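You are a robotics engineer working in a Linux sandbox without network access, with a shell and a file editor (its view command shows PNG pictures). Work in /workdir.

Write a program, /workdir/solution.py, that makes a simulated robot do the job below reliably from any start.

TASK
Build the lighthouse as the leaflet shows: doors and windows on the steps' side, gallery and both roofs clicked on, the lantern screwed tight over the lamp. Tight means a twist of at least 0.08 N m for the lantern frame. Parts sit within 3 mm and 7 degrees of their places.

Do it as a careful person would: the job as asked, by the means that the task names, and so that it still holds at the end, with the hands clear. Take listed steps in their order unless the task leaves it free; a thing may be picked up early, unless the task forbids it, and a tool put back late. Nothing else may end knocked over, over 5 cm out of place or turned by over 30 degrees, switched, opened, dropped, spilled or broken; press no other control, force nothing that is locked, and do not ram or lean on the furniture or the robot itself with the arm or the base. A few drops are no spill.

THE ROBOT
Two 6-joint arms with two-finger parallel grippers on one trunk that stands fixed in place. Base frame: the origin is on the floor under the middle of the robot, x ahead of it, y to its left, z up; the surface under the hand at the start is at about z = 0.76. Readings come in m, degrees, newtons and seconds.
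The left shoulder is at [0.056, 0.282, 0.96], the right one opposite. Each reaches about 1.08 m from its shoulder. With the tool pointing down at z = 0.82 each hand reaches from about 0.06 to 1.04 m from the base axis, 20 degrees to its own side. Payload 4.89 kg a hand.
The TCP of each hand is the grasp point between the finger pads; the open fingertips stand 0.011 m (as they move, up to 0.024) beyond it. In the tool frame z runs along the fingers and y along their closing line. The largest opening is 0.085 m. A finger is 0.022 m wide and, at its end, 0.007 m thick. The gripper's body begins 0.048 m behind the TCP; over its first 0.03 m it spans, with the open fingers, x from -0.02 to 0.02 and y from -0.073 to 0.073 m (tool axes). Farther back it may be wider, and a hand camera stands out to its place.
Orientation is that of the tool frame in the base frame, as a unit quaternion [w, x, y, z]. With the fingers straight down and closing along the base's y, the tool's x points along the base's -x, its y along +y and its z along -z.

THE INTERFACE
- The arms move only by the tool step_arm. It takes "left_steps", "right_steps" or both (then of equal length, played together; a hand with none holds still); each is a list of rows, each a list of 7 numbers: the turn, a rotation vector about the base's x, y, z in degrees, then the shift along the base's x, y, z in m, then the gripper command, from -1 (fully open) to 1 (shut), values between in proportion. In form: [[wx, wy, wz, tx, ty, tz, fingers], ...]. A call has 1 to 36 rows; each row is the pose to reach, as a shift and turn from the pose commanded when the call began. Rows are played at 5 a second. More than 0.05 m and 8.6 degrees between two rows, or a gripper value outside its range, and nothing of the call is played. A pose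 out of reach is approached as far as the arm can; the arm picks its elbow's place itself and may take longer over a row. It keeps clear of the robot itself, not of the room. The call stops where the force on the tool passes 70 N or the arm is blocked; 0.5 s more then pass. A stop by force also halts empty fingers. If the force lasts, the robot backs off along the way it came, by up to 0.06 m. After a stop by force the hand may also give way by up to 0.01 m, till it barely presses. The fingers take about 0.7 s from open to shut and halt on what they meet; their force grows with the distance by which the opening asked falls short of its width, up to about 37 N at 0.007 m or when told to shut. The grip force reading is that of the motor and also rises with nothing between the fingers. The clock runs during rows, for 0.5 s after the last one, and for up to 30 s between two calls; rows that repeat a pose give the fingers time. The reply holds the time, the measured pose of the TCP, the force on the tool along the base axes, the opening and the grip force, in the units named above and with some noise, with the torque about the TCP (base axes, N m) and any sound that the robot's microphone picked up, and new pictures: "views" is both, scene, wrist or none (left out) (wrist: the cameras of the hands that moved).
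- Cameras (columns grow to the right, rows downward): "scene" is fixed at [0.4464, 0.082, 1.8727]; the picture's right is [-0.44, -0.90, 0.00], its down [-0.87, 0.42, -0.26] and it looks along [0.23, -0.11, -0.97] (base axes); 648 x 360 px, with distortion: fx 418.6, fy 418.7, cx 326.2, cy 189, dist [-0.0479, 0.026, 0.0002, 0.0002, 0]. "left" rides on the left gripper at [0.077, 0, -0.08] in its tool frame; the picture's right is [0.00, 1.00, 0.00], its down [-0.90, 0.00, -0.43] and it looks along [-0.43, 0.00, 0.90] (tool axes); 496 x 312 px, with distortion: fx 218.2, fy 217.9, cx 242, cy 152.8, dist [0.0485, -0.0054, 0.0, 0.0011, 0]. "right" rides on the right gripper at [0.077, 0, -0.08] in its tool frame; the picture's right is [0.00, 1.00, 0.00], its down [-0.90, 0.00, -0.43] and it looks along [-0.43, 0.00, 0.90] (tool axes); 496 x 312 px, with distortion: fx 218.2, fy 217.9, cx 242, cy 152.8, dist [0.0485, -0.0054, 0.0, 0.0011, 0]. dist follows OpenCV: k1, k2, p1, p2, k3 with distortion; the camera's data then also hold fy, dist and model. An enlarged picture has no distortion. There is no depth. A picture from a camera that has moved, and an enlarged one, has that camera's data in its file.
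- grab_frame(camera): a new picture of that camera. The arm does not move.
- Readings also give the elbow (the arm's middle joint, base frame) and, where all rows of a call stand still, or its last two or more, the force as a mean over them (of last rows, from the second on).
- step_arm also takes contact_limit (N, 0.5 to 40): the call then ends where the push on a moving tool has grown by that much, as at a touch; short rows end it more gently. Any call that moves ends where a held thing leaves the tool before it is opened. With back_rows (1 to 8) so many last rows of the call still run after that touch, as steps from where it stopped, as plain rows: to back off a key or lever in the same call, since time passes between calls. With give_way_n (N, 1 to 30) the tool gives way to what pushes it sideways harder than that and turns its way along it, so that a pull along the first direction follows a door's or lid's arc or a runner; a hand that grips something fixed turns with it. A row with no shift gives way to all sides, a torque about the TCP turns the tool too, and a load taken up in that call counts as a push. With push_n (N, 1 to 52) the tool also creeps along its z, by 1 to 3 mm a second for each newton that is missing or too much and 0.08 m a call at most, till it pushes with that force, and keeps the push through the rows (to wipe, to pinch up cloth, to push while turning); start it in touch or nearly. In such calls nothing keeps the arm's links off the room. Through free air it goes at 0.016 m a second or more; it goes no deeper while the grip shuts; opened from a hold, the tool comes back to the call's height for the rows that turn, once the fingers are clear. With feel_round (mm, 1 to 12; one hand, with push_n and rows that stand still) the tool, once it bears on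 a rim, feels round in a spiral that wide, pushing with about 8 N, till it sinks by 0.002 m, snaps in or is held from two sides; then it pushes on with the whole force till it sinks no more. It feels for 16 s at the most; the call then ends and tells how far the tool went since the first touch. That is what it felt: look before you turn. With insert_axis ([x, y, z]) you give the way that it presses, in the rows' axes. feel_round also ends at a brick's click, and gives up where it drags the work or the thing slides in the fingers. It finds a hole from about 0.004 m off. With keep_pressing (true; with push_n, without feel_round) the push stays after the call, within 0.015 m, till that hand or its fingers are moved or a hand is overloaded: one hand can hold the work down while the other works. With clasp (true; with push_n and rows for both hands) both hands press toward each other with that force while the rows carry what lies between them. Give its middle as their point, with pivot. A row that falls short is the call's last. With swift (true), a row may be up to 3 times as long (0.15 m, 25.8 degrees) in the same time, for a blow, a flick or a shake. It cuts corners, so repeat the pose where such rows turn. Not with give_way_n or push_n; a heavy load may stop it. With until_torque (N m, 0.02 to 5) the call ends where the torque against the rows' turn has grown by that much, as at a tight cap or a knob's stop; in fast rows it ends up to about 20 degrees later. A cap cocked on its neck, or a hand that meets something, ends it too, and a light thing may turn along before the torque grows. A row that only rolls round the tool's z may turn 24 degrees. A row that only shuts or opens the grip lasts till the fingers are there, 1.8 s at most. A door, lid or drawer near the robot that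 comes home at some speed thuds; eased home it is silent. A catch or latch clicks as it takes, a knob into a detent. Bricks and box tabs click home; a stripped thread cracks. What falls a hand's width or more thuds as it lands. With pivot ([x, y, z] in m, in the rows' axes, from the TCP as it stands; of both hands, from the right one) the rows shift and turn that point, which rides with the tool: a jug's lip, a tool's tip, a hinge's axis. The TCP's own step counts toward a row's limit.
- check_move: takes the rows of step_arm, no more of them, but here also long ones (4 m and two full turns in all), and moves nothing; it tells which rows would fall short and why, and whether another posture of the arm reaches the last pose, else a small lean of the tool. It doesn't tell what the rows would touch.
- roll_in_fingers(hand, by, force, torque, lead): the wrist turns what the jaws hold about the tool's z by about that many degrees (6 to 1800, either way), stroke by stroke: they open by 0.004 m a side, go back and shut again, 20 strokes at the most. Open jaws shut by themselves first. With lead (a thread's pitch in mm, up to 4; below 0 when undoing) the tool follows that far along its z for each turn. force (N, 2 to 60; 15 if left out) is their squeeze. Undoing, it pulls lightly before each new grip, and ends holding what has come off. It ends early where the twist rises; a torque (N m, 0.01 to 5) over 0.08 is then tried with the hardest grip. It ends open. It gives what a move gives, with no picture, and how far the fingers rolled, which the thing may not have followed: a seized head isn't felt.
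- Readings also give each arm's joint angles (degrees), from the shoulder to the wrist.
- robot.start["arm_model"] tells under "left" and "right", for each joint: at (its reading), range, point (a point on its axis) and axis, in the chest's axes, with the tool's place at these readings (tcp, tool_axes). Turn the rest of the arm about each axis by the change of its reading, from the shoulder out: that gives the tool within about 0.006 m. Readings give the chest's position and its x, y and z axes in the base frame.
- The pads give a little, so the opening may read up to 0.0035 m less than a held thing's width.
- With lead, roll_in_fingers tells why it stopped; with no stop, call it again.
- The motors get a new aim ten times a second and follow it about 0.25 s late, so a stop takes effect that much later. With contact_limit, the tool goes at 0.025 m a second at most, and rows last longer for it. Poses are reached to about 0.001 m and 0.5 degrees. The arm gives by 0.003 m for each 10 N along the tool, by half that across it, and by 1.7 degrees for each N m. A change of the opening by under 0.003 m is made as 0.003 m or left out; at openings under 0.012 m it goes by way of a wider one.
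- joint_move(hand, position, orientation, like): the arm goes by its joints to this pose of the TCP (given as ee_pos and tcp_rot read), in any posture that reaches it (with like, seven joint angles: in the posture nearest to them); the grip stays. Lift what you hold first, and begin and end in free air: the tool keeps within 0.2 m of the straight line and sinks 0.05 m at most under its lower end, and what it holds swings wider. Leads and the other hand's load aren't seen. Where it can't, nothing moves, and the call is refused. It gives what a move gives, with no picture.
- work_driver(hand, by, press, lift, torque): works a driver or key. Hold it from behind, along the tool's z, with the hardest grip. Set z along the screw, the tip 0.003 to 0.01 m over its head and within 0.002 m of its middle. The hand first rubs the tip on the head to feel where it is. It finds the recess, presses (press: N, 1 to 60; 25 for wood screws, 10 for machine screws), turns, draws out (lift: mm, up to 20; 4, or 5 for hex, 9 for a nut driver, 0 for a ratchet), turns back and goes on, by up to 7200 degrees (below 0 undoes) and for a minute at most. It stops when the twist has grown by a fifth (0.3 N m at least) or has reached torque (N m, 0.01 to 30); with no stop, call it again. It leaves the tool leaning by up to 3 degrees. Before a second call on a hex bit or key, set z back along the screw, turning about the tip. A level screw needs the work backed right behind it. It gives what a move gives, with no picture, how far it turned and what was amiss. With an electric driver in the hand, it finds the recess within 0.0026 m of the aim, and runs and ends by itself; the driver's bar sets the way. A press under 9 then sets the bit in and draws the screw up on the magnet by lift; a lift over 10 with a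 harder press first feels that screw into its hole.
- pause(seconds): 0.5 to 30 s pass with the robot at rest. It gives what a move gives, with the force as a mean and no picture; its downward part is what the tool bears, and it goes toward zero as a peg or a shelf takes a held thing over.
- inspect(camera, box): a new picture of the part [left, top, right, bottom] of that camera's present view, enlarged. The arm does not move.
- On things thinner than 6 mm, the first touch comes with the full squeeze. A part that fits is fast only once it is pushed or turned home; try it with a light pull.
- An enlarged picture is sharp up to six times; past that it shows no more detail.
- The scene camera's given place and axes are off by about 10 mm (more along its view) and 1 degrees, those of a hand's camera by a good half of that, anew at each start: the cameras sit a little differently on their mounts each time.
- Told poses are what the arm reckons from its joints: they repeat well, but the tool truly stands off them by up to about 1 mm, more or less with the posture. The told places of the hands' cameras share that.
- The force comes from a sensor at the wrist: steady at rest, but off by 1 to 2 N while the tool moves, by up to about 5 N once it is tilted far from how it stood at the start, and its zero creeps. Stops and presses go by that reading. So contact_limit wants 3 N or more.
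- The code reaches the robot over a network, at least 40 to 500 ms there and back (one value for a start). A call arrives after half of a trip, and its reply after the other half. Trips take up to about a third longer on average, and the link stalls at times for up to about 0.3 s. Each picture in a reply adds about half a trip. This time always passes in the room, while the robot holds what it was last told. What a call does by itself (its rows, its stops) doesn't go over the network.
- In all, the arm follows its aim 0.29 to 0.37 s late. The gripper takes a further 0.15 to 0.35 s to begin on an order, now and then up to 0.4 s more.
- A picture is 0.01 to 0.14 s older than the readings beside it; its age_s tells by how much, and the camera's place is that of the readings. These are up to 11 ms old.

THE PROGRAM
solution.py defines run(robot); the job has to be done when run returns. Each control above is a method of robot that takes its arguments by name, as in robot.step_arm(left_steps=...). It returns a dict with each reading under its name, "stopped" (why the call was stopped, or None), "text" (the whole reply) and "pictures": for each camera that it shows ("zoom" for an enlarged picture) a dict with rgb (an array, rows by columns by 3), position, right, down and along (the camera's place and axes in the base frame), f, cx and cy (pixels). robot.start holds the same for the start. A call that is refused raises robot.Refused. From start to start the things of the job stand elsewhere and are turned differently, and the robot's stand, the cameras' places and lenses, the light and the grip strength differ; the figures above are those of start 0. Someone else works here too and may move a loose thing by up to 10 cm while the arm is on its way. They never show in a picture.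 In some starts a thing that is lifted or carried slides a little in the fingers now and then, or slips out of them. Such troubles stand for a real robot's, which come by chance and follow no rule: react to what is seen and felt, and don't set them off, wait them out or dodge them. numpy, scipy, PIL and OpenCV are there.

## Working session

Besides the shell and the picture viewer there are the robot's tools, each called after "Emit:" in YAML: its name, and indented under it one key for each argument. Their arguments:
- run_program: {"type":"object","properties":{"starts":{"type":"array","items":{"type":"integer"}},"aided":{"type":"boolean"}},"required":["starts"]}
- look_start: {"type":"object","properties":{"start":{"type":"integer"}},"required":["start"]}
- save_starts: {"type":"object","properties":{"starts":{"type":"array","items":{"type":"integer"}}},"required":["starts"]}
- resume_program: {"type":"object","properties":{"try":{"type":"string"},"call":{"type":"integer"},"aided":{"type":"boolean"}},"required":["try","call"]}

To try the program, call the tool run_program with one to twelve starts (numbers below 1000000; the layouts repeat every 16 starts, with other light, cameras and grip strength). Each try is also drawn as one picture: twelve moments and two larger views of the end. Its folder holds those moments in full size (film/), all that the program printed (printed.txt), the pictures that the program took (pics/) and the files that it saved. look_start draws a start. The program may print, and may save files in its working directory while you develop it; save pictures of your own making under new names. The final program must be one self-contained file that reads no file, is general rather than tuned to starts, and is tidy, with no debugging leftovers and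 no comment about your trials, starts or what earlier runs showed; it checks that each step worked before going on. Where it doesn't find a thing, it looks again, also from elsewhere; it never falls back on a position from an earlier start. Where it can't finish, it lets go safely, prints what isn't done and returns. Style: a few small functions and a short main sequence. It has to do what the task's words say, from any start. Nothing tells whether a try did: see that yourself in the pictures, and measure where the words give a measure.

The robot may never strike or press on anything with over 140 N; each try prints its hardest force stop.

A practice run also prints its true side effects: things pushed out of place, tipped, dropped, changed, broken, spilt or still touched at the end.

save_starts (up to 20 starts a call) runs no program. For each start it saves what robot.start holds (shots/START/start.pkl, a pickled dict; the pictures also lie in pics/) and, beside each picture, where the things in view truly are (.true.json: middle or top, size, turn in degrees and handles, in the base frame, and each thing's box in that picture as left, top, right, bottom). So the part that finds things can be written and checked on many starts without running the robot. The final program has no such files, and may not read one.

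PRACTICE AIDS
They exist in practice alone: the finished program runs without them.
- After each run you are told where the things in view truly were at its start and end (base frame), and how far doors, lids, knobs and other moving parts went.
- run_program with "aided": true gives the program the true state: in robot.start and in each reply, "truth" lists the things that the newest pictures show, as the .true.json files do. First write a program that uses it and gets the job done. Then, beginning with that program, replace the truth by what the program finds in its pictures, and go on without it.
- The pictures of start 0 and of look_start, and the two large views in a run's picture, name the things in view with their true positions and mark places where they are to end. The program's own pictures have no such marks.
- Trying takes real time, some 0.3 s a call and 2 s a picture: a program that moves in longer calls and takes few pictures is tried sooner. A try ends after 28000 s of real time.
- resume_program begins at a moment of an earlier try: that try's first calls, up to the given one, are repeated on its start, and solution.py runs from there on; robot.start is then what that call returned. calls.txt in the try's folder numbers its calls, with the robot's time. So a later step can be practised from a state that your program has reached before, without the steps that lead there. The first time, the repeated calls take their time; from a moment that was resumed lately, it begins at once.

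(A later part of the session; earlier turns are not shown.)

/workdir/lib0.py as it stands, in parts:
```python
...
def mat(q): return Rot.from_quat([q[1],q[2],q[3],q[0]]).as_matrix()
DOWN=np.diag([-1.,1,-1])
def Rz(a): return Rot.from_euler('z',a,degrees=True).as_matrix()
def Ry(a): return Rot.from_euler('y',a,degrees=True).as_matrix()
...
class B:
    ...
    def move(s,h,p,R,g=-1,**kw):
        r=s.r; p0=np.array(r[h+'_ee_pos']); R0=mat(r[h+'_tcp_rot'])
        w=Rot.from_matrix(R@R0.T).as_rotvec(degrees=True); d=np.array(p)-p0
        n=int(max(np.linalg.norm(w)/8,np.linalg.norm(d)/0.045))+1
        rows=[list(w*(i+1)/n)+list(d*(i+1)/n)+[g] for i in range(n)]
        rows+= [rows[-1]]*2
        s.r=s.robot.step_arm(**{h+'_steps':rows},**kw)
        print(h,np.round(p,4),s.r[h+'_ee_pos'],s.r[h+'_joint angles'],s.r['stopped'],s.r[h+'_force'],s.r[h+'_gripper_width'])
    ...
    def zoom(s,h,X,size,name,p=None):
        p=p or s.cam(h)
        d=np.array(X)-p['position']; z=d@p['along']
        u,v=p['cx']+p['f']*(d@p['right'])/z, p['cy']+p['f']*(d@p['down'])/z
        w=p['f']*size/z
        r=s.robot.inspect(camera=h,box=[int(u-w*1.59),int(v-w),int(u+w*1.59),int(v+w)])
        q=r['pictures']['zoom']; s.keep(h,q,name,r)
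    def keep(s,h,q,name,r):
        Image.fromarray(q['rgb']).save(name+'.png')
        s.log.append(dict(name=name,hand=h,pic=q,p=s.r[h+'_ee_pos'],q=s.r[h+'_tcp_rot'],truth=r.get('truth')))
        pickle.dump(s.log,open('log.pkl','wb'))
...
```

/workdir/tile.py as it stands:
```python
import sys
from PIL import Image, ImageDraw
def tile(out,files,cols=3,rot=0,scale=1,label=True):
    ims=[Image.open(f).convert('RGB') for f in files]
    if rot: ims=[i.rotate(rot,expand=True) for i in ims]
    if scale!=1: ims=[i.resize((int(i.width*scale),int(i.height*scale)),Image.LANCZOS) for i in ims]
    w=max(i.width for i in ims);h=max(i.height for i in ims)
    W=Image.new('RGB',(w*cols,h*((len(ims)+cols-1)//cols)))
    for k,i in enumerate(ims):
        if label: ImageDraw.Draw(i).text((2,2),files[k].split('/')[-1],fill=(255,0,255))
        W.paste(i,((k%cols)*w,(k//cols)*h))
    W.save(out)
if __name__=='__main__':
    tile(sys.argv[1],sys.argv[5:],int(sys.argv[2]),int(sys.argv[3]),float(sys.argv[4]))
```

View /workdir/v/a.png

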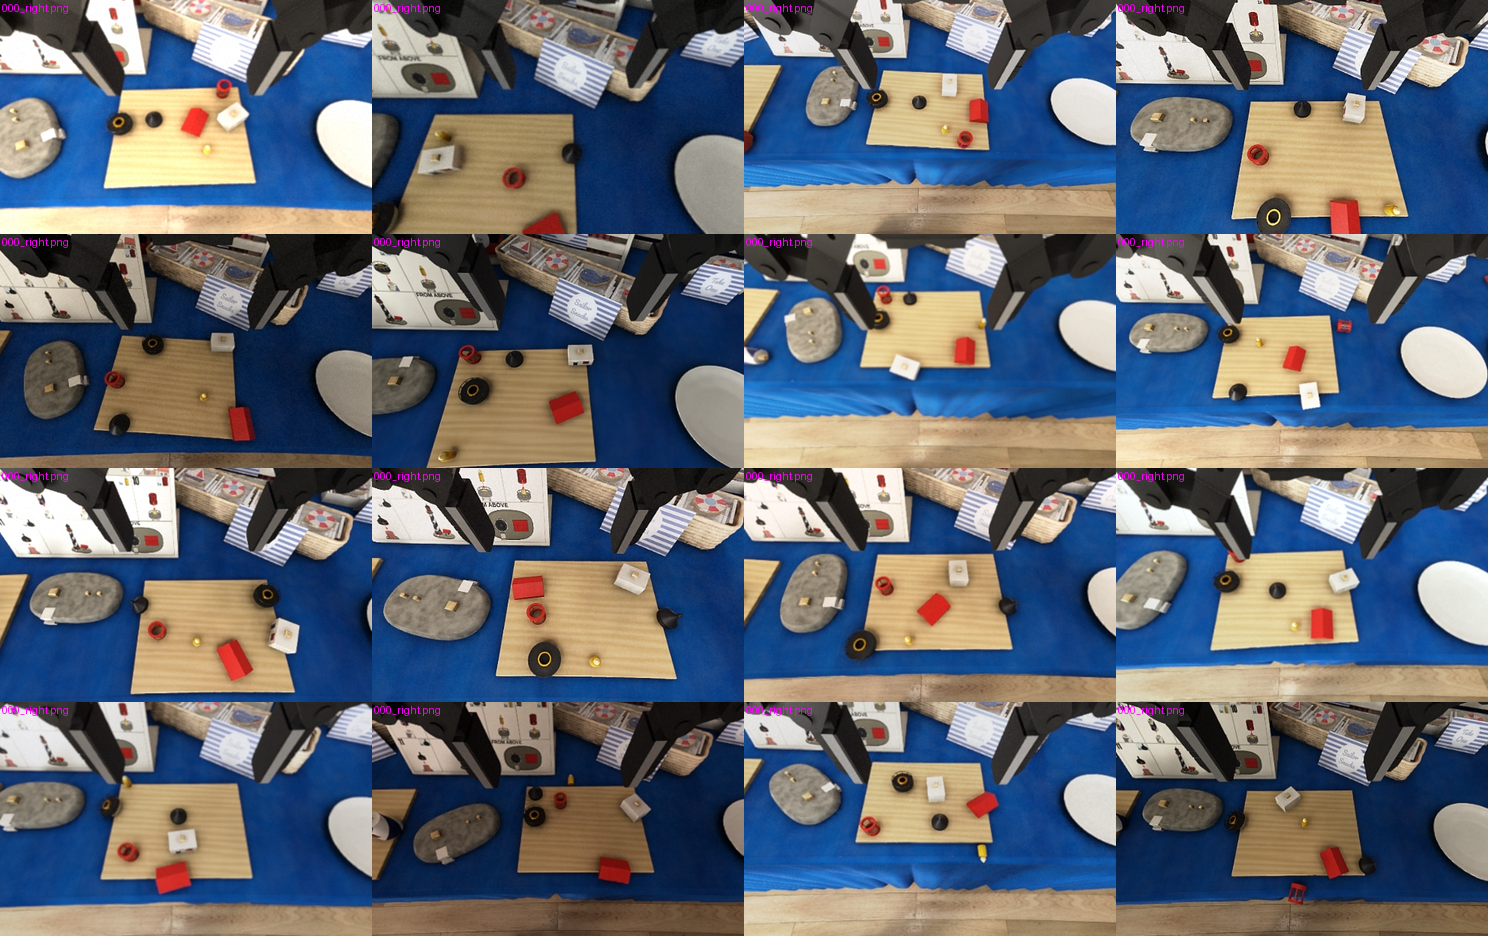

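View /workdir/v/b.png

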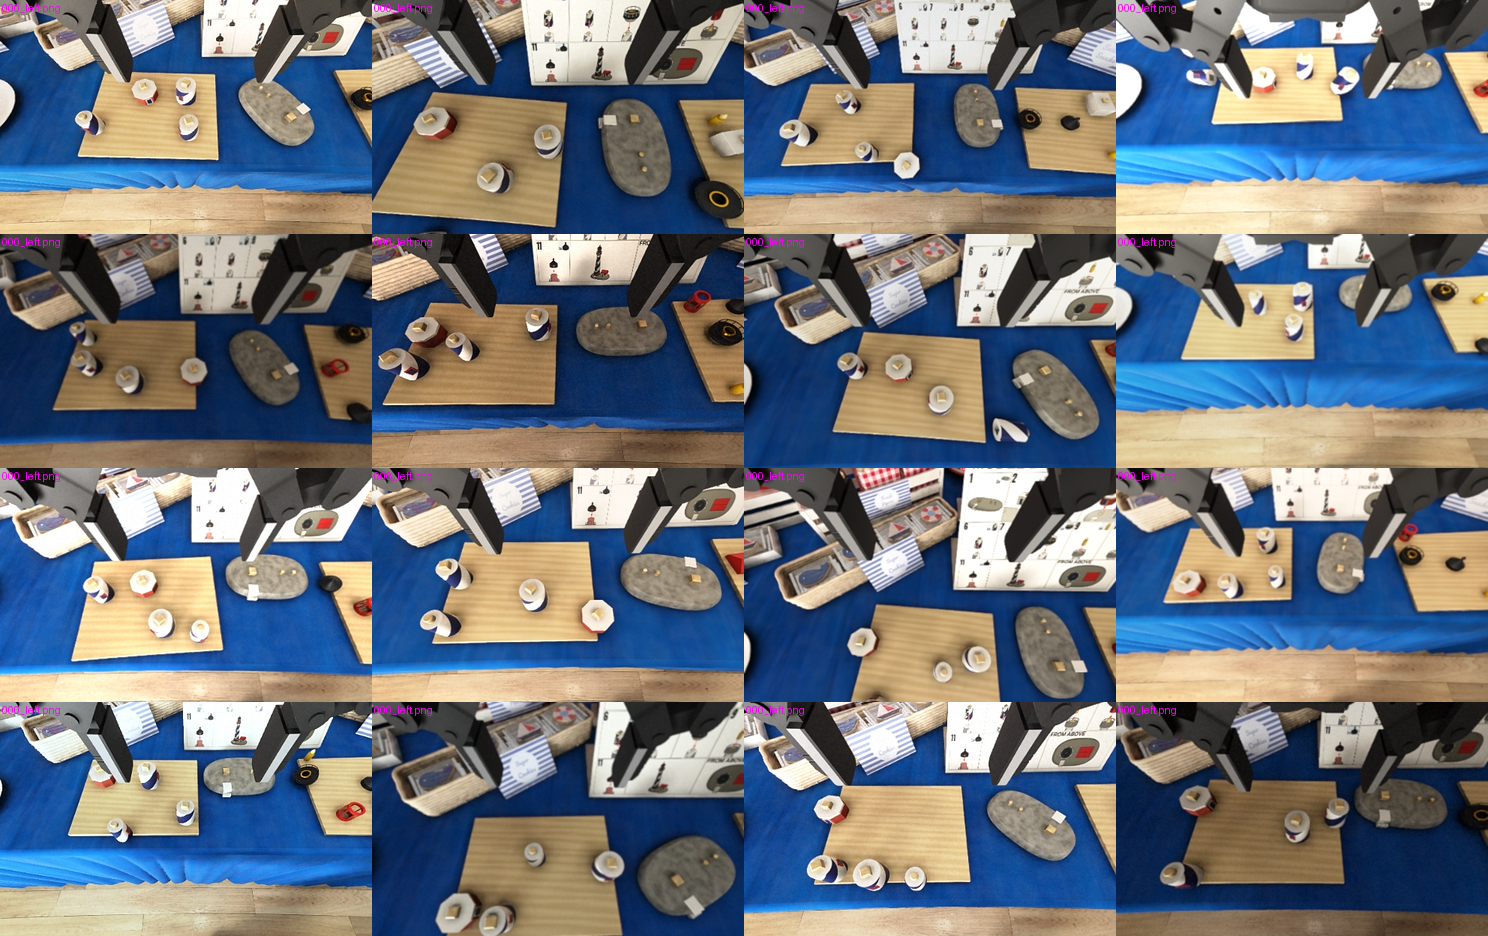

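```bash
cd /workdir; python3 - <<'EOF'
import pickle,numpy as np
from lib0 import mat
np.set_printoptions(precision=3,suppress=True,linewidth=200)
for i in range(16):
    s=pickle.load(open(f'shots/{i}/start.pkl','rb'))
    for h in ('left','right'):
        p=s['pictures'][h]; R=mat(s[h+'_tcp_rot']); t=np.array(s[h+'_ee_pos'])
        print(i,h[0],R.T@(p['position']-t),R.T@p['along'],R.T@p['right'],p['f'],p['cx'],p['cy'],p['dist'],p['rgb'].shape[:2],p['model'],s[h+'_tcp_rot'])
    p=s['pictures']['scene']; print('    scene',p['f'],p['dist'],p['rgb'].shape,p['model'])
EOF
```

```text
0 l [ 0.078 -0.001 -0.079] [-0.43   0.     0.903] [0.001 1.    0.   ] 218.2 242.0 152.8 [ 0.049 -0.005  0.     0.001  0.   ] (312, 496) radial [0.0, 0.0, 1.0, 0.0]
0 r [ 0.077  0.    -0.081] [-0.429  0.     0.903] [0.001 1.    0.   ] 218.2 242.0 152.8 [ 0.049 -0.005  0.     0.001  0.   ] (312, 496) radial [0.0, 0.0, 1.0, 0.0]
    scene 418.6 [-0.048  0.026  0.     0.     0.   ] (360, 648, 3) radial
1 l [ 0.078 -0.    -0.079] [-0.433  0.001  0.901] [-0.001  1.    -0.002] 218.2 242.0 152.8 [ 0.049 -0.005  0.     0.001  0.   ] (312, 496) radial [0.0, 0.0, 1.0, 0.0]
1 r [ 0.077 -0.    -0.08 ] [-0.433  0.001  0.901] [-0.     1.    -0.002] 218.2 242.0 152.8 [ 0.049 -0.005  0.     0.001  0.   ] (312, 496) radial [0.0, 0.0, 1.0, 0.0]
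    scene 424.1 [-0.048  0.026  0.     0.     0.   ] (360, 648, 3) radial
2 l [ 0.076  0.    -0.08 ] [-0.431  0.     0.902] [ 0.001  1.    -0.   ] 218.2 242.0 152.8 [ 0.049 -0.005  0.     0.001  0.   ] (312, 496) radial [0.0, 0.001, 1.0, -0.001]
2 r [ 0.077  0.001 -0.08 ] [-0.43  -0.002  0.902] [-0.001  1.     0.002] 218.2 242.0 152.8 [ 0.049 -0.005  0.     0.001  0.   ] (312, 496) radial [0.0, 0.0, 1.0, 0.0]
    scene 408.9 [-0.048  0.026  0.     0.     0.   ] (360, 648, 3) radial
3 l [ 0.079 -0.001 -0.078] [-0.43   0.002  0.903] [ 0.     1.    -0.002] 218.2 242.0 152.8 [ 0.049 -0.005  0.     0.001  0.   ] (312, 496) radial [0.0, 0.0, 1.0, 0.0]
3 r [ 0.077 -0.001 -0.081] [-0.43   0.002  0.903] [ 0.     1.    -0.002] 218.2 242.0 152.8 [ 0.049 -0.005  0.     0.001  0.   ] (312, 496) radial [0.0, 0.0, 1.0, 0.0]
    scene 473.2 [-0.048  0.026  0.     0.     0.   ] (360, 648, 3) radial
4 l [ 0.077 -0.001 -0.079] [-0.43   0.     0.903] [0.001 1.    0.   ] 218.2 242.0 152.8 [ 0.049 -0.005  0.     0.001  0.   ] (312, 496) radial [0.0, 0.001, 1.0, 0.0]
4 r [ 0.077 -0.001 -0.081] [-0.43   0.001  0.903] [ 0.001  1.    -0.001] 218.2 242.0 152.8 [ 0.049 -0.005  0.     0.001  0.   ] (312, 496) radial [0.0, 0.001, 1.0, 0.0]
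    scene 468.7 [-0.048  0.026  0.     0.     0.   ] (360, 648, 3) radial
5 l [ 0.078 -0.001 -0.08 ] [-0.432 -0.001  0.902] [0.    1.    0.001] 218.2 242.0 152.8 [ 0.049 -0.005  0.     0.001  0.   ] (312, 496) radial [-0.001, 0.0, 1.0, 0.0]
5 r [ 0.078 -0.    -0.081] [-0.432  0.001  0.902] [ 0.001  1.    -0.   ] 218.2 242.0 152.8 [ 0.049 -0.005  0.     0.001  0.   ] (312, 496) radial [0.0, 0.0, 1.0, 0.0]
    scene 473.2 [-0.048  0.026  0.     0.     0.   ] (360, 648, 3) radial
6 l [ 0.078  0.    -0.079] [-0.43  -0.     0.903] [0.001 1.    0.001] 218.2 242.0 152.8 [ 0.049 -0.005  0.     0.001  0.   ] (312, 496) radial [0.0, 0.0, 1.0, 0.0]
6 r [ 0.077  0.    -0.08 ] [-0.43   0.001  0.903] [ 0.001  1.    -0.   ] 218.2 242.0 152.8 [ 0.049 -0.005  0.     0.001  0.   ] (312, 496) radial [0.0, 0.0, 1.0, 0.0]
    scene 469.2 [-0.048  0.026  0.     0.     0.   ] (360, 648, 3) radial
7 l [ 0.077  0.001 -0.08 ] [-0.43   0.001  0.903] [-0.001  1.    -0.001] 218.2 242.0 152.8 [ 0.049 -0.005  0.     0.001  0.   ] (312, 496) radial [0.0, -0.001, 1.0, 0.0]
7 r [ 0.077  0.    -0.081] [-0.43   0.001  0.903] [-0.001  1.    -0.001] 218.2 242.0 152.8 [ 0.049 -0.005  0.     0.001  0.   ] (312, 496) radial [0.0, 0.001, 1.0, 0.0]
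    scene 473.2 [-0.048  0.026  0.     0.     0.   ] (360, 648, 3) radial
8 l [ 0.076 -0.001 -0.08 ] [-0.431  0.001  0.902] [-0.     1.    -0.001] 218.2 242.0 152.8 [ 0.049 -0.005  0.     0.001  0.   ] (312, 496) radial [0.0, 0.0, 1.0, 0.0]
8 r [ 0.077 -0.001 -0.081] [-0.43   0.001  0.903] [-0.     1.    -0.001] 218.2 242.0 152.8 [ 0.049 -0.005  0.     0.001  0.   ] (312, 496) radial [0.0, 0.0, 1.0, 0.0]
    scene 473.2 [-0.048  0.026  0.     0.     0.   ] (360, 648, 3) radial
9 l [ 0.077 -0.001 -0.079] [-0.431  0.001  0.902] [ 0.     1.    -0.001] 218.2 242.0 152.8 [ 0.049 -0.005  0.     0.001  0.   ] (312, 496) radial [0.0, 0.001, 1.0, 0.0]
9 r [ 0.077 -0.001 -0.081] [-0.43   0.     0.903] [-0.001  1.    -0.001] 218.2 242.0 152.8 [ 0.049 -0.005  0.     0.001  0.   ] (312, 496) radial [0.0, 0.002, 1.0, 0.0]
    scene 473.2 [-0.048  0.026  0.     0.     0.   ] (360, 648, 3) radial
10 l [ 0.077  0.001 -0.079] [-0.431  0.001  0.903] [-0.001  1.    -0.001] 218.2 242.0 152.8 [ 0.049 -0.005  0.     0.001  0.   ] (312, 496) radial [-0.001, -0.002, 1.0, -0.001]
10 r [ 0.077  0.    -0.08 ] [-0.43   0.001  0.903] [-0.001  1.    -0.001] 218.2 242.0 152.8 [ 0.049 -0.005  0.     0.001  0.   ] (312, 496) radial [0.0, 0.0, 1.0, 0.0]
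    scene 473.2 [-0.048  0.026  0.     0.     0.   ] (360, 648, 3) radial
11 l [ 0.077  0.001 -0.079] [-0.43   0.001  0.903] [-0.001  1.    -0.001] 218.2 242.0 152.8 [ 0.049 -0.005  0.     0.001  0.   ] (312, 496) radial [0.0, 0.0, 1.0, 0.0]
11 r [ 0.076  0.    -0.079] [-0.43   0.001  0.903] [-0.001  1.    -0.001] 218.2 242.0 152.8 [ 0.049 -0.005  0.     0.001  0.   ] (312, 496) radial [0.0, 0.0, 1.0, 0.0]
    scene 330.3 [-0.048  0.026  0.     0.     0.   ] (360, 648, 3) radial
12 l [ 0.076  0.    -0.079] [-0.431 -0.     0.902] [0. 1. 0.] 218.2 242.0 152.8 [ 0.049 -0.005  0.     0.001  0.   ] (312, 496) radial [0.0, 0.0, 1.0, 0.0]
12 r [ 0.077  0.    -0.081] [-0.431 -0.002  0.902] [0.    1.    0.002] 218.2 242.0 152.8 [ 0.049 -0.005  0.     0.001  0.   ] (312, 496) radial [0.0, 0.0, 1.0, 0.001]
    scene 318.9 [-0.048  0.026  0.     0.     0.   ] (360, 648, 3) radial
13 l [ 0.077  0.001 -0.08 ] [-0.431 -0.     0.902] [0. 1. 0.] 218.2 242.0 152.8 [ 0.049 -0.005  0.     0.001  0.   ] (312, 496) radial [-0.001, 0.001, 1.0, 0.0]
13 r [ 0.076  0.    -0.08 ] [-0.43  -0.     0.903] [-0.  1.  0.] 218.2 242.0 152.8 [ 0.049 -0.005  0.     0.001  0.   ] (312, 496) radial [0.0, 0.0, 1.0, 0.0]
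    scene 473.2 [-0.048  0.026  0.     0.     0.   ] (360, 648, 3) radial
14 l [ 0.077 -0.001 -0.08 ] [-0.428  0.     0.904] [ 0.  1. -0.] 218.2 242.0 152.8 [ 0.049 -0.005  0.     0.001  0.   ] (312, 496) radial [0.0, 0.0, 1.0, 0.0]
14 r [ 0.077 -0.001 -0.081] [-0.43   0.     0.903] [-0.001  1.    -0.001] 218.2 242.0 152.8 [ 0.049 -0.005  0.     0.001  0.   ] (312, 496) radial [0.001, -0.001, 1.0, -0.002]
    scene 342.2 [-0.048  0.026  0.     0.     0.   ] (360, 648, 3) radial
15 l [ 0.077  0.001 -0.079] [-0.43   0.     0.903] [-0.001  1.    -0.001] 218.2 242.0 152.8 [ 0.049 -0.005  0.     0.001  0.   ] (312, 496) radial [0.0, -0.001, 1.0, 0.0]
15 r [ 0.077  0.001 -0.08 ] [-0.431 -0.     0.902] [-0.001  1.    -0.   ] 218.2 242.0 152.8 [ 0.049 -0.005  0.     0.001  0.   ] (312, 496) radial [0.0, 0.0, 1.0, 0.0]
    scene 473.2 [-0.048  0.026  0.     0.     0.   ] (360, 648, 3) radial
```

Emit:
save_starts:
  starts: [16,17,18,19,20,21,22,23,24,25,26,27,28,29,30,31,32,33,34,35]

```text
shots/16: start.pkl, pics/000_scene.true.json, pics/000_right.true.json, pics/000_left.true.json
shots/17: start.pkl, pics/000_scene.true.json, pics/000_right.true.json, pics/000_left.true.json
shots/18: start.pkl, pics/000_scene.true.json, pics/000_right.true.json, pics/000_left.true.json
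shots/19: start.pkl, pics/000_scene.true.json, pics/000_right.true.json, pics/000_left.true.json
shots/20: start.pkl, pics/000_scene.true.json, pics/000_right.true.json, pics/000_left.true.json
shots/21: start.pkl, pics/000_scene.true.json, pics/000_right.true.json, pics/000_left.true.json
shots/22: start.pkl, pics/000_scene.true.json, pics/000_right.true.json, pics/000_left.true.json
shots/23: start.pkl, pics/000_scene.true.json, pics/000_right.true.json, pics/000_left.true.json
shots/24: start.pkl, pics/000_scene.true.json, pics/000_right.true.json, pics/000_left.true.json
shots/25: start.pkl, pics/000_scene.true.json, pics/000_right.true.json, pics/000_left.true.json
shots/26: start.pkl, pics/000_scene.true.json, pics/000_right.true.json, pics/000_left.true.json
shots/27: start.pkl, pics/000_scene.true.json, pics/000_right.true.json, pics/000_left.true.json
shots/28: start.pkl, pics/000_scene.true.json, pics/000_right.true.json, pics/000_left.true.json
shots/29: start.pkl, pics/000_scene.true.json, pics/000_right.true.json, pics/000_left.true.json
shots/30: start.pkl, pics/000_scene.true.json, pics/000_right.true.json, pics/000_left.true.json
shots/31: start.pkl, pics/000_scene.true.json, pics/000_right.true.json, pics/000_left.true.json
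shots/32: start.pkl, pics/000_scene.true.json, pics/000_right.true.json, pics/000_left.true.json
shots/33: start.pkl, pics/000_scene.true.json, pics/000_right.true.json, pics/000_left.true.json
shots/34: start.pkl, pics/000_scene.true.json, pics/000_right.true.json, pics/000_left.true.json
shots/35: start.pkl, pics/000_scene.true.json, pics/000_right.true.json, pics/000_left.true.json
```

```bash
cd /workdir; python3 - <<'EOF'
import pickle,numpy as np,json
from lib0 import mat
np.set_printoptions(precision=4,suppress=True,linewidth=200)
L=pickle.load(open('runs/003_start0/log.pkl','rb'))
for e in L[::2]:
    p=e['pic']; R=mat(e['q']); t=np.array(e['p'])
    print(e['hand'][0],e['name'][:10],R.T@(p['position']-t),R.T@p['along'],R.T@p['right'],p['f'])
for a in (0,1,3,7,13):
  for i in (a,a+16,a+32):
    if i>35: continue
    t=json.load(open(f'shots/{i}/pics/000_scene.true.json'))['things']
    print(i,[(x['centre'],x['yaw'],x['tilt']) for x in t[:5]])
EOF
python3 - <<'EOF'
import sys; sys.path.insert(0,'/workdir')
from tile import tile
tile('/workdir/v/b.png',[f'/workdir/shots/{i}/pics/000_left.png' for i in range(16,36)],5,180,0.6)
EOF
```

```text
r leafA [ 0.0774 -0.0003 -0.0808] [-0.4283 -0.0003  0.9036] [0.0003 1.     0.0005] 1153.6
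r leafC [ 0.0775 -0.0003 -0.0807] [-0.4282 -0.0004  0.9037] [0.0003 1.     0.0007] 1114.3
r rock1 [ 0.0768 -0.0001 -0.0805] [-0.4281  0.0013  0.9037] [ 0.0019  1.     -0.0006] 521.0
r gallery0 [ 0.0775 -0.0002 -0.0804] [-0.4297  0.0001  0.9029] [0.0007 1.     0.0002] 944.7
r pointed_la [ 0.0775  0.0002 -0.0807] [-0.4299 -0.0012  0.9028] [0.0001 1.     0.0013] 953.4
r cottage_ro [ 0.0774  0.0001 -0.0804] [-0.4286 -0.0006  0.9035] [0.0008 1.     0.001 ] 952.4
r little_lam [ 0.0774 -0.0001 -0.0805] [-0.4288 -0.0009  0.9034] [0.0015 1.     0.0017] 952.4
r cottage0 [ 0.0778  0.0002 -0.0805] [-0.43   -0.0006  0.9029] [0.001  1.     0.0011] 952.4
r lantern_fr [ 0.0778 -0.     -0.0804] [-0.4297 -0.0004  0.903 ] [0.0006 1.     0.0008] 944.7
l brick_plin [ 0.0778 -0.0004 -0.0796] [-0.4297  0.0003  0.903 ] [0.0008 1.     0.0002] 902.6
l wide_tower [ 0.0777 -0.0006 -0.0792] [-0.429   0.0001  0.9033] [0.0006 1.     0.0002] 913.3
l middle_tow [ 0.0775 -0.0005 -0.0795] [-0.4294  0.0006  0.9031] [ 0.0012  1.     -0.0001] 905.4
l narrow_tow [ 0.0777 -0.0008 -0.0795] [-0.4299  0.0016  0.903 ] [ 0.0004  1.     -0.0016] 905.4
0 [([0.702, 0.063, 0.778], 33.0, 0), ([0.74, 0.389, 0.79], -65.0, 0), ([0.735, 0.285, 0.801], -121.0, 0), ([0.638, 0.277, 0.801], -159.0, 0), ([0.648, 0.496, 0.8], -102.0, 0)]
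16 [([0.702, 0.063, 0.778], 33.0, 0), ([0.74, 0.389, 0.79], -65.0, 0), ([0.735, 0.285, 0.801], -121.0, 0), ([0.638, 0.277, 0.801], -159.0, 0), ([0.648, 0.496, 0.8], -102.0, 0)]
32 [([0.702, 0.063, 0.778], 33.0, 0), ([0.74, 0.389, 0.79], -65.0, 0), ([0.735, 0.285, 0.801], -121.0, 0), ([0.638, 0.277, 0.801], -159.0, 0), ([0.648, 0.496, 0.8], -102.0, 0)]
1 [([0.637, -0.028, 0.778], 178.0, 0), ([0.672, 0.366, 0.79], 129.0, 0), ([0.628, 0.141, 0.801], 105.0, 0), ([0.565, 0.226, 0.801], 53.0, 0), ([0.457, 0.317, 0.778], -76.0, 94)]
17 [([0.637, -0.028, 0.778], 178.0, 0), ([0.672, 0.366, 0.79], 129.0, 0), ([0.628, 0.141, 0.801], 105.0, 0), ([0.565, 0.226, 0.801], 53.0, 0), ([0.457, 0.317, 0.778], -76.0, 94)]
33 [([0.637, -0.028, 0.778], 178.0, 0), ([0.672, 0.366, 0.79], 129.0, 0), ([0.628, 0.141, 0.801], 105.0, 0), ([0.565, 0.226, 0.801], 53.0, 0), ([0.457, 0.317, 0.778], -76.0, 94)]
3 [([0.772, -0.071, 0.778], -95.0, 0), ([0.726, 0.297, 0.79], -16.0, 0), ([0.714, 0.09, 0.798], -123.0, 17), ([0.762, 0.191, 0.801], 109.0, 0), ([0.739, 0.465, 0.778], -2.0, 94)]
19 [([0.772, -0.071, 0.778], -95.0, 0), ([0.726, 0.297, 0.79], -16.0, 0), ([0.714, 0.09, 0.798], -123.0, 17), ([0.762, 0.191, 0.801], 109.0, 0), ([0.739, 0.465, 0.778], -2.0, 94)]
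35 [([0.772, -0.071, 0.778], -95.0, 0), ([0.726, 0.297, 0.79], -16.0, 0), ([0.714, 0.09, 0.798], -123.0, 17), ([0.762, 0.191, 0.801], 109.0, 0), ([0.739, 0.465, 0.778], -2.0, 94)]
7 [([0.817, -0.048, 0.778], -93.0, 0), ([0.788, 0.364, 0.79], 101.0, 0), ([0.783, 0.158, 0.801], -81.0, 0), ([0.686, 0.178, 0.801], -140.0, 0), ([0.764, 0.273, 0.8], 61.0, 0)]
23 [([0.817, -0.048, 0.778], -93.0, 0), ([0.788, 0.364, 0.79], 101.0, 0), ([0.783, 0.158, 0.801], -81.0, 0), ([0.686, 0.178, 0.801], -140.0, 0), ([0.764, 0.273, 0.8], 61.0, 0)]
13 [([0.646, 0.005, 0.778], -62.0, 0), ([0.574, 0.44, 0.79], -1.0, 0), ([0.651, 0.171, 0.801], -91.0, 0), ([0.562, 0.367, 0.801], 3.0, 0), ([0.673, 0.313, 0.8], 146.0, 0)]
29 [([0.646, 0.005, 0.778], -62.0, 0), ([0.574, 0.44, 0.79], -1.0, 0), ([0.651, 0.171, 0.801], -91.0, 0), ([0.562, 0.367, 0.801], 3.0, 0), ([0.673, 0.313, 0.8], 146.0, 0)]
```

View /workdir/v/b.png

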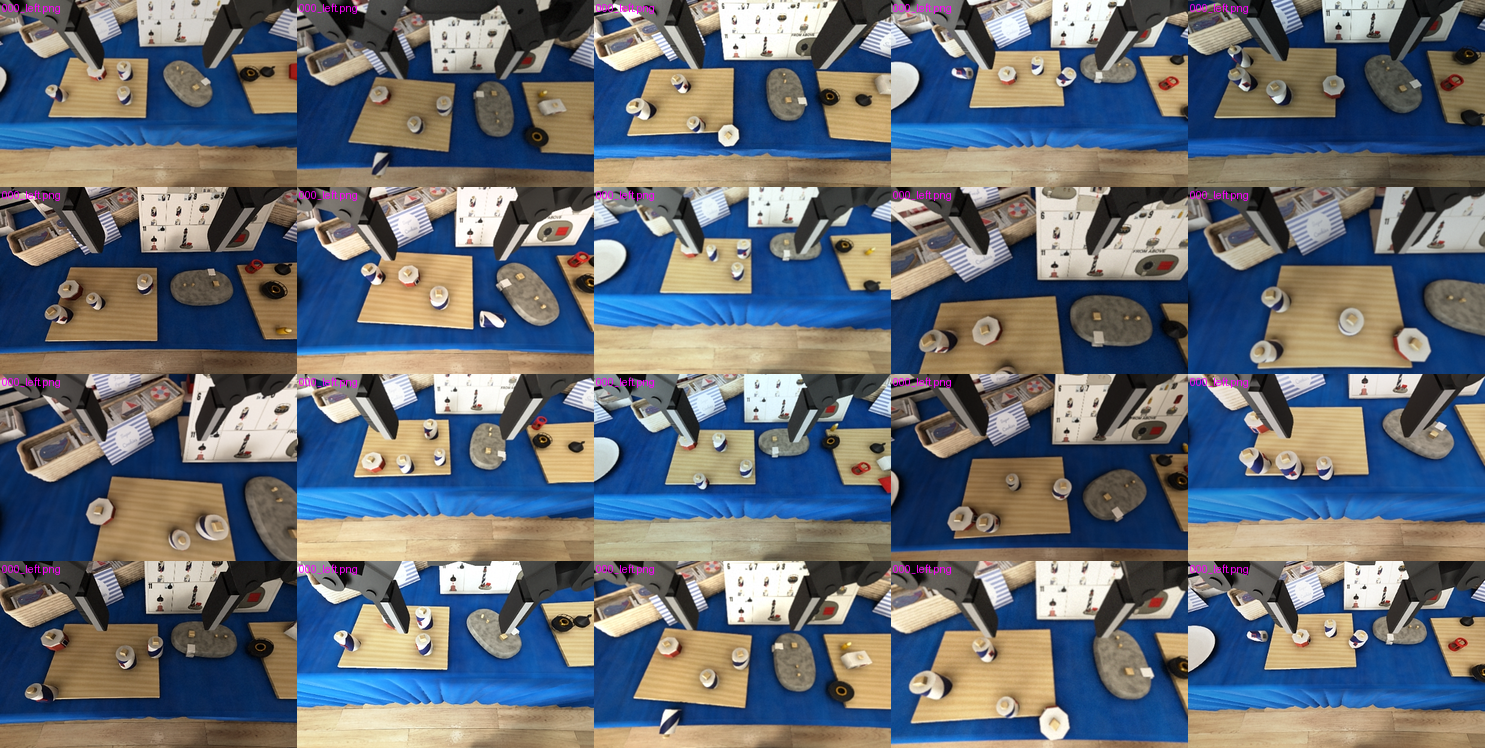

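```bash
cd /workdir; python3 - <<'EOF'
import pickle,numpy as np,json
from lib0 import mat
np.set_printoptions(precision=3,suppress=True,linewidth=200)
for i in [1,17,33,8,24,3,19,35,10,26]:
    s=pickle.load(open(f'shots/{i}/start.pkl','rb'))
    for h in ('left',):
        p=s['pictures'][h]; R=mat(s[h+'_tcp_rot']); t=np.array(s[h+'_ee_pos'])
        print(i,h[0],t,R.T@(p['position']-t),R.T@p['along'],p['f'],p['cx'],p['cy'],p['dist'],p['rgb'].shape[:2])
        T=json.load(open(f'shots/{i}/pics/000_left.true.json'))['things']
        for x in T[:2]:
            d=np.array(x['centre'])-p['position']; z=d@p['along']
            if 'box' in x: print('     ',x['name'],round(p['cx']+p['f']*d@p['right']/z),round(p['cy']+p['f']*d@p['down']/z),(x['box'][0]+x['box'][2])/2,(x['box'][1]+x['box'][3])/2)
from tile import tile
tile('/workdir/v/b.png',[f'/workdir/shots/{i}/pics/000_left.png' for i in [1,17,33,3,19,35]],3,0,1)
EOF
```

```text
1 l [0.605 0.116 1.018] [ 0.078 -0.    -0.079] [-0.433  0.001  0.901] 218.2 242.0 152.8 [ 0.049 -0.005  0.     0.001  0.   ] (312, 496)
      lighthouse rock 148 128 145.0 115.5
      brick plinth 402 151 411.0 147.0
17 l [0.548 0.118 1.106] [ 0.077  0.    -0.08 ] [-0.431  0.     0.902] 218.2 242.0 152.8 [ 0.049 -0.005  0.     0.001  0.   ] (312, 496)
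      lighthouse rock 169 140 167.5 130.0
      brick plinth 364 158 356.5 152.5
33 l [0.545 0.128 1.07 ] [ 0.076  0.    -0.079] [-0.431 -0.001  0.902] 218.2 242.0 152.8 [ 0.049 -0.005  0.     0.001  0.   ] (312, 496)
      lighthouse rock 158 148 162.0 143.0
      brick plinth 367 168 369.0 167.5
8 l [0.537 0.349 1.05 ] [ 0.076 -0.001 -0.08 ] [-0.431  0.001  0.902] 218.2 242.0 152.8 [ 0.049 -0.005  0.     0.001  0.   ] (312, 496)
      lighthouse rock 136 171 139.5 166.0
      brick plinth 303 160 304.0 157.5
24 l [0.679 0.33  1.041] [ 0.077  0.001 -0.08 ] [-0.431 -0.003  0.902] 218.2 242.0 152.8 [ 0.049 -0.005  0.     0.001  0.   ] (312, 496)
      lighthouse rock 126 94 127.5 87.5
      brick plinth 329 75 335.0 72.0
3 l [0.529 0.187 1.031] [ 0.079 -0.001 -0.078] [-0.43   0.002  0.903] 218.2 242.0 152.8 [ 0.049 -0.005  0.     0.001  0.   ] (312, 496)
      lighthouse rock 113 227 114.0 217.0
      brick plinth 301 213 297.5 205.0
19 l [0.534 0.171 1.097] [ 0.076  0.    -0.08 ] [-0.43   0.     0.903] 218.2 242.0 152.8 [ 0.049 -0.005  0.     0.001  0.   ] (312, 496)
      lighthouse rock 135 202 133.0 198.0
      brick plinth 301 188 301.0 185.5
35 l [0.539 0.154 1.097] [ 0.076  0.    -0.08 ] [-0.431  0.001  0.902] 218.2 242.0 152.8 [ 0.049 -0.005  0.     0.001  0.   ] (312, 496)
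      lighthouse rock 142 200 142.5 196.5
      brick plinth 309 186 306.0 183.0
10 l [0.654 0.392 1.113] [ 0.077  0.001 -0.079] [-0.431  0.001  0.903] 218.2 242.0 152.8 [ 0.049 -0.005  0.     0.001  0.   ] (312, 496)
      lighthouse rock 95 83 85.5 65.5
      brick plinth 333 87 336.5 79.5
26 l [0.676 0.431 1.03 ] [ 0.077  0.001 -0.079] [-0.43   0.001  0.903] 218.2 242.0 152.8 [ 0.049 -0.005  0.     0.001  0.   ] (312, 496)
      lighthouse rock 28 75 31.0 65.5
      brick plinth 331 78 327.0 82.0
```

View /workdir/v/b.png

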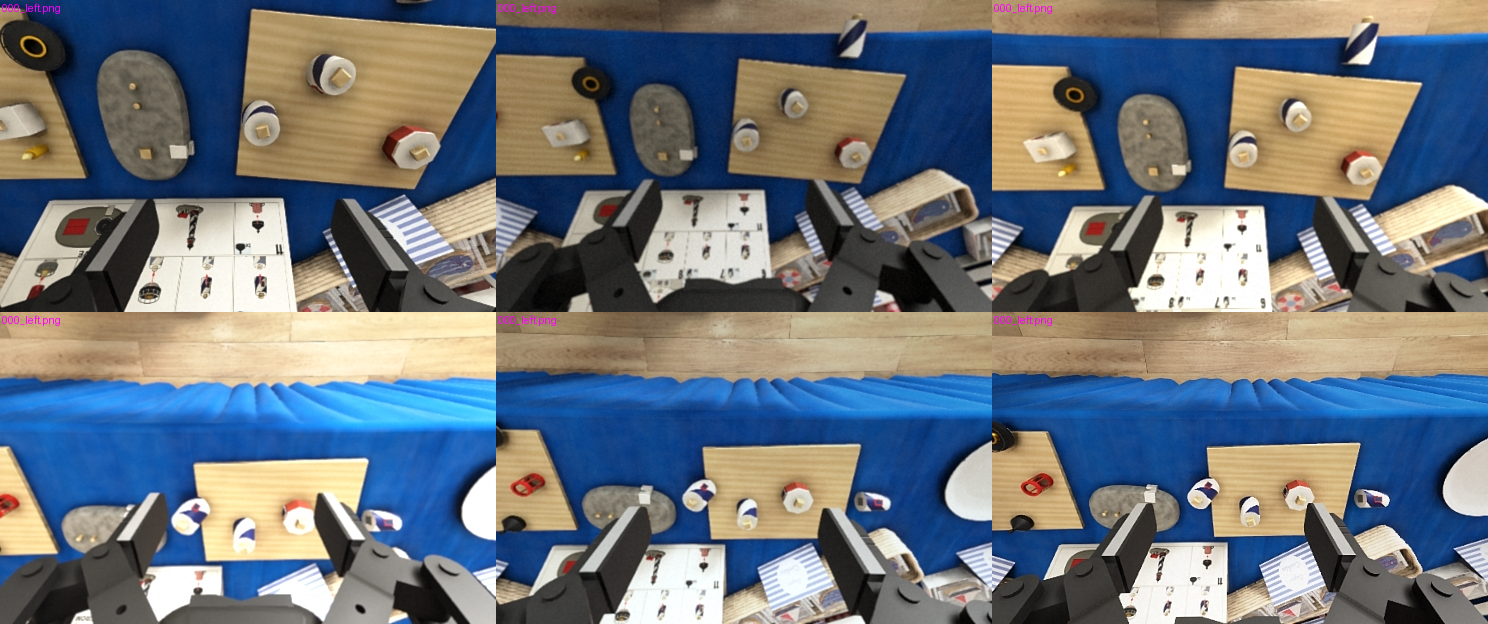

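```bash
cd /workdir; cat lib0.py > solution.py; cat >> solution.py <<'EOF'
def run(robot):
    b=B(robot)
    T={t['name']:t for t in robot.start['truth']}
    def hover(h,X,az,height,size,name,tilt=0):
        R=Rz(az)@Ry(-tilt)@DOWN
        b.move(h,np.array(X)-R[:,2]*height,R)
        b.zoom(h,X,size,name)
    def rock(h):
        X=np.array(T['lighthouse rock']['centre'])
        for i,(az,t) in enumerate([(0,0),(70,0),(140,0),(70,25),(0,25),(0,-20),(-70,25),(-70,0),(-140,0)]):
            hover(h,X,az,0.13,0.075,f'{h}_rock_{i}',t)
        b.move(h,X+[0,0,0.2],DOWN)
        r=robot.grab_frame(camera=h); b.keep(h,r['pictures'][h],h+'_wide',r)
        R=mat(b.r[h+'_tcp_rot']); p=np.array(b.r[h+'_ee_pos'])
        for s in (1,-1): b.zoom(h,p+R@[0,s*0.048,-0.01],0.03,f'{h}_finger{s}')
    def parts(h,names):
        for n in names:
            X=np.array(T[n]['centre']); k=n.replace(' ','_')
            for i,az in enumerate((0,130,-130)):
                hover(h,X,az,0.085,0.042,f'{h}_{k}_{i}')
            b.move(h,X+[0,0,0.12],DOWN)
    b.move('left',[0.5,0.5,1.05],DOWN)
    rock('right')
    parts('right',['gallery','pointed lantern roof','cottage roof','little lamp','cottage','lantern frame'])
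    b.move('right',[0.5,-0.4,1.05],DOWN)
    rock('left')
    parts('left',['brick plinth','wide tower drum','middle tower drum','narrow tower drum'])
    # grippers
    b.move('left',[0.55,0.2,1.05],Rz(-90)@Ry(-60)@DOWN)
    for i,(az,g) in enumerate([(0,-1),(90,-1),(90,0),(90,1)]):
        b.move('right',[0.55,-0.12,1.0],Rz(az)@DOWN,g)
        b.zoom('left',[0.55,-0.12,1.06],0.11,f'grip{i}')
        b.zoom('left',[0.55,-0.12,1.01],0.045,f'tips{i}')
    r=robot.grab_frame(camera='left'); b.keep('left',r['pictures']['left'],'gripw',r)
EOF
```

```text
(no output)
```

Emit:
run_program:
  starts: [0,16]
  aided: true

```text
start 0: the program crashed; ended at 247 s after 119 calls; force stops 0; side effects: none; picture: runs/005_start0/film.png
truly, at the start (base frame, m): lighthouse rock middle [0.702, 0.063, 0.778], turned 33.0 degrees; brick plinth middle [0.74, 0.389, 0.79], turned -65.0 degrees; wide tower drum middle [0.735, 0.285, 0.801], turned -121.0 degrees; middle tower drum middle [0.638, 0.277, 0.801], turned -159.0 degrees; narrow tower drum middle [0.648, 0.496, 0.8], turned -102.0 degrees; little lamp middle [0.657, -0.347, 0.787], turned 44.0 degrees; cottage middle [0.735, -0.408, 0.788], turned 125.0 degrees; gallery middle [0.718, -0.148, 0.782], turned 119.0 degrees; lantern frame middle [0.812, -0.393, 0.787], turned -173.0 degrees; pointed lantern roof middle [0.734, -0.221, 0.787], turned 16.0 degrees; cottage roof middle [0.727, -0.32, 0.781], turned 157.0 degrees; lighthouse parts board middle [0.708, -0.285, 0.764], turned -88.0 degrees; lighthouse parts board middle [0.696, 0.363, 0.764], turned -91.0 degrees; striped menu card middle [0.927, -0.404, 0.799], turned -121.0 degrees; wrapped lifebuoy biscuit middle [0.944, -0.537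, 0.831], turned -119.0 degrees
truly, at the end (base frame, m): lighthouse rock middle [0.702, 0.063, 0.778], turned 33.0 degrees; brick plinth middle [0.74, 0.389, 0.79], turned -65.0 degrees; wide tower drum middle [0.735, 0.285, 0.801], turned -121.0 degrees; middle tower drum middle [0.638, 0.277, 0.801], turned -159.0 degrees; narrow tower drum middle [0.648, 0.496, 0.8], turned -102.0 degrees; little lamp middle [0.657, -0.347, 0.787], turned 44.0 degrees; cottage middle [0.735, -0.408, 0.788], turned 125.0 degrees; gallery middle [0.718, -0.148, 0.782], turned 119.0 degrees; lantern frame middle [0.812, -0.393, 0.787], turned -173.0 degrees; pointed lantern roof middle [0.734, -0.221, 0.787], turned 16.0 degrees; cottage roof middle [0.727, -0.32, 0.781], turned 157.0 degrees; lighthouse parts board middle [0.696, 0.363, 0.764], turned -91.0 degrees; wrapped whale biscuit middle [0.898, 0.597, 0.813], turned -54.0 degrees; wrapped whale biscuit middle [0.9, 0.597, 0.795], turned -56.0 degrees; wrapped lifebuoy biscuit middle [0.9, 0.598, 0.777], turned -57.0 degrees; side plate middle [0.68, 0.79, 0.77], turned -90.0 degrees
.9, 175.2] None [-0.2, 0.2, -0.5] 0.085
left [0.735 0.285 0.886] [0.7395, 0.3914, 0.8751] [-9.0, 32.7, 0.0, 88.0, 120.7, 89.9, 175.2] None [-0.2, 0.7, -0.9] 0.085
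left [0.735 0.285 0.886] [0.7348, 0.2856, 0.8861] [0.0, 32.9, 0.0, 85.8, 118.7, 89.8, 130.2] None [0.0, 0.8, -0.2] 0.085
left [0.735 0.285 0.886] [0.7351, 0.2868, 0.8858] [-0.3, 32.9, 0.0, 85.8, 118.7, 89.3, 175.4] None [0.5, 0.3, -0.7] 0.085
left [0.735 0.285 0.921] [0.7347, 0.2849, 0.9213] [0.0, 30.8, 0.0, 83.5, 114.2, 89.9, 0.0] None [0.6, 0.2, -0.3] 0.085
left [0.638 0.277 0.886] [0.6372, 0.2774, 0.8856] [0.8, 22.0, 0.0, 103.2, 125.1, 89.9, 0.8] None [0.5, 0.6, -0.5] 0.085
left [0.638 0.277 0.886] [0.6385, 0.2772, 0.8863] [0.9, 22.1, 0.0, 102.9, 124.9, 89.9, 130.6] None [0.3, 0.3, -0.6] 0.085
left [0.638 0.277 0.886] [0.6385, 0.2792, 0.886] [0.6, 22.0, 0.0, 103.1, 125.0, 89.8, 175.3] None [0.6, 0.7, -0.9] 0.085
left [0.638 0.277 0.921] [0.6378, 0.2779, 0.921] [0.9, 19.4, 0.0, 101.0, 120.5, 90.3, 1.1] None [-0.1, 0.4, -1.0] 0.085
left [0.648 0.496 0.885] [0.6484, 0.4961, 0.8854] [-20.4, 22.0, 0.0, 103.2, 124.9, 90.0, -20.3] None [0.3, 0.4, -0.4] 0.085
left [0.648 0.496 0.885] [0.648, 0.4955, 0.8853] [-20.4, 21.9, 0.0, 103.5, 125.3, 89.9, 109.5] None [-0.1, 0.4, -0.5] 0.085
left [0.648 0.496 0.885] [0.6474, 0.4968, 0.8847] [-20.5, 21.9, 0.0, 103.6, 125.4, 90.1, 175.3] None [0.2, 0.5, 0.0] 0.085
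left [0.648 0.496 0.92 ] [0.6471, 0.4976, 0.8844] [-20.6, 21.9, 0.0, 103.7, 125.4, 90.1, 175.1] None [0.7, -0.6, 0.2] 0.085
left [0.55 0.2  1.05] [0.646, 0.4955, 0.8862] [-20.7, 21.7, 0.0, 103.3, 124.2, 89.4, 175.5] None [-0.4, 0.1, -0.3] 0.085
right [ 0.55 -0.12  1.  ] [0.55, -0.1197, 0.9997] [18.0, 12.2, 0.0, 97.7, 109.9, 90.0, 18.4] None [0.6, 0.1, 0.1] 0.085
Traceback (most recent call last):
  File "solution.py", line 70, in run
    b.zoom('left',[0.55,-0.12,1.06],0.11,f'grip{i}')
    ~~~~~~^^^^^^^^^^^^^^^^^^^^^^^^^^^^^^^^^^^^^^^^^^
  File "solution.py", line 29, in zoom
    r=s.robot.inspect(camera=h,box=[int(u-w*1.59),int(v-w),int(u+w*1.59),int(v+w)])
Refused: 1419 is not a number from 0 to 496

start 16: the program crashed; ended at 199 s after 119 calls; force stops 0; side effects: none; picture: runs/005_start16/film.png
truly, at the start (base frame, m): lighthouse rock middle [0.702, 0.063, 0.778], turned 33.0 degrees; brick plinth middle [0.74, 0.389, 0.79], turned -65.0 degrees; wide tower drum middle [0.735, 0.285, 0.801], turned -121.0 degrees; middle tower drum middle [0.638, 0.277, 0.801], turned -159.0 degrees; narrow tower drum middle [0.648, 0.496, 0.8], turned -102.0 degrees; little lamp middle [0.657, -0.347, 0.787], turned 44.0 degrees; cottage middle [0.735, -0.408, 0.788], turned 125.0 degrees; gallery middle [0.718, -0.148, 0.782], turned 119.0 degrees; lantern frame middle [0.812, -0.393, 0.787], turned -173.0 degrees; pointed lantern roof middle [0.734, -0.221, 0.787], turned 16.0 degrees; cottage roof middle [0.727, -0.32, 0.781], turned 157.0 degrees; lighthouse parts board middle [0.708, -0.285, 0.764], turned -88.0 degrees; lighthouse parts board middle [0.696, 0.363, 0.764], turned -91.0 degrees
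truly, at the end (base frame, m): lighthouse rock middle [0.702, 0.063, 0.778], turned 33.0 degrees; brick plinth middle [0.74, 0.389, 0.79], turned -65.0 degrees; wide tower drum middle [0.735, 0.285, 0.801], turned -121.0 degrees; middle tower drum middle [0.638, 0.277, 0.801], turned -159.0 degrees; narrow tower drum middle [0.648, 0.496, 0.8], turned -102.0 degrees; little lamp middle [0.657, -0.347, 0.787], turned 44.0 degrees; cottage middle [0.735, -0.408, 0.788], turned 125.0 degrees; gallery middle [0.718, -0.148, 0.782], turned 119.0 degrees; lantern frame middle [0.812, -0.393, 0.787], turned -173.0 degrees; pointed lantern roof middle [0.734, -0.221, 0.787], turned 16.0 degrees; cottage roof middle [0.727, -0.32, 0.781], turned 157.0 degrees; lighthouse parts board middle [0.696, 0.363, 0.764], turned -91.0 degrees; wrapped whale biscuit middle [0.898, 0.597, 0.813], turned -54.0 degrees; wrapped whale biscuit middle [0.9, 0.597, 0.795], turned -56.0 degrees; wrapped lifebuoy biscuit middle [0.9, 0.598, 0.777], turned -57.0 degrees; side plate middle [0.68, 0.79, 0.77], turned -90.0 degrees
0.2] 0.0852
left [0.735 0.285 0.886] [0.7394, 0.3924, 0.8752] [-9.2, 32.5, 0.0, 88.4, 121.4, 89.5, 175.1] None [0.3, -1.3, -0.3] 0.0852
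left [0.735 0.285 0.886] [0.7342, 0.2842, 0.8861] [0.1, 32.9, 0.0, 85.9, 118.8, 89.9, 130.2] None [0.0, -0.4, 0.0] 0.0852
left [0.735 0.285 0.886] [0.7353, 0.2867, 0.8859] [-0.3, 33.0, 0.0, 85.6, 118.4, 89.3, 175.4] None [-0.6, -0.8, -0.5] 0.0852
left [0.735 0.285 0.921] [0.7352, 0.2852, 0.9214] [0.0, 31.0, 0.0, 83.2, 113.9, 89.9, 0.0] None [0.1, 0.0, -1.1] 0.0852
left [0.638 0.277 0.886] [0.6372, 0.2768, 0.8859] [0.8, 21.9, 0.0, 103.6, 125.9, 89.8, 0.8] None [0.8, -0.2, 0.2] 0.0852
left [0.638 0.277 0.886] [0.6386, 0.2773, 0.8862] [0.8, 22.1, 0.0, 103.0, 125.0, 89.8, 130.5] None [-0.5, -0.3, -0.3] 0.0852
left [0.638 0.277 0.886] [0.638, 0.2793, 0.8863] [0.6, 22.0, 0.0, 103.2, 125.3, 89.8, 175.3] None [-0.3, -0.6, 0.5] 0.0852
left [0.638 0.277 0.921] [0.6387, 0.2778, 0.9209] [0.9, 19.5, 0.0, 100.7, 120.2, 90.1, 1.1] None [-0.9, -0.3, -0.4] 0.0852
left [0.648 0.496 0.885] [0.6479, 0.4961, 0.8848] [-20.4, 21.9, 0.0, 103.6, 125.5, 90.1, -20.2] None [-0.4, -0.8, -0.4] 0.0852
left [0.648 0.496 0.885] [0.6479, 0.4959, 0.8851] [-20.3, 21.9, 0.0, 103.4, 125.2, 90.3, 109.2] None [-0.2, 0.0, 0.1] 0.0852
left [0.648 0.496 0.885] [0.6469, 0.4969, 0.8849] [-20.6, 21.8, 0.0, 103.7, 125.5, 89.7, 175.5] None [0.1, -0.5, -0.2] 0.0852
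left [0.648 0.496 0.92 ] [0.6473, 0.4983, 0.885] [-20.8, 21.8, 0.0, 103.7, 125.4, 89.8, 175.2] None [-0.3, -0.5, -0.3] 0.0852
left [0.55 0.2  1.05] [0.6457, 0.4958, 0.8865] [-20.9, 21.5, 0.0, 103.8, 124.9, 89.2, 175.1] None [0.4, 0.0, 0.0] 0.0852
right [ 0.55 -0.12  1.  ] [0.5499, -0.1196, 0.9996] [18.0, 12.3, 0.0, 97.5, 109.7, 90.0, 18.2] None [0.5, -0.3, 0.3] 0.0852
Traceback (most recent call last):
  File "solution.py", line 70, in run
    b.zoom('left',[0.55,-0.12,1.06],0.11,f'grip{i}')
    ~~~~~~^^^^^^^^^^^^^^^^^^^^^^^^^^^^^^^^^^^^^^^^^^
  File "solution.py", line 29, in zoom
    r=s.robot.inspect(camera=h,box=[int(u-w*1.59),int(v-w),int(u+w*1.59),int(v+w)])
Refused: 1456 is not a number from 0 to 496
```

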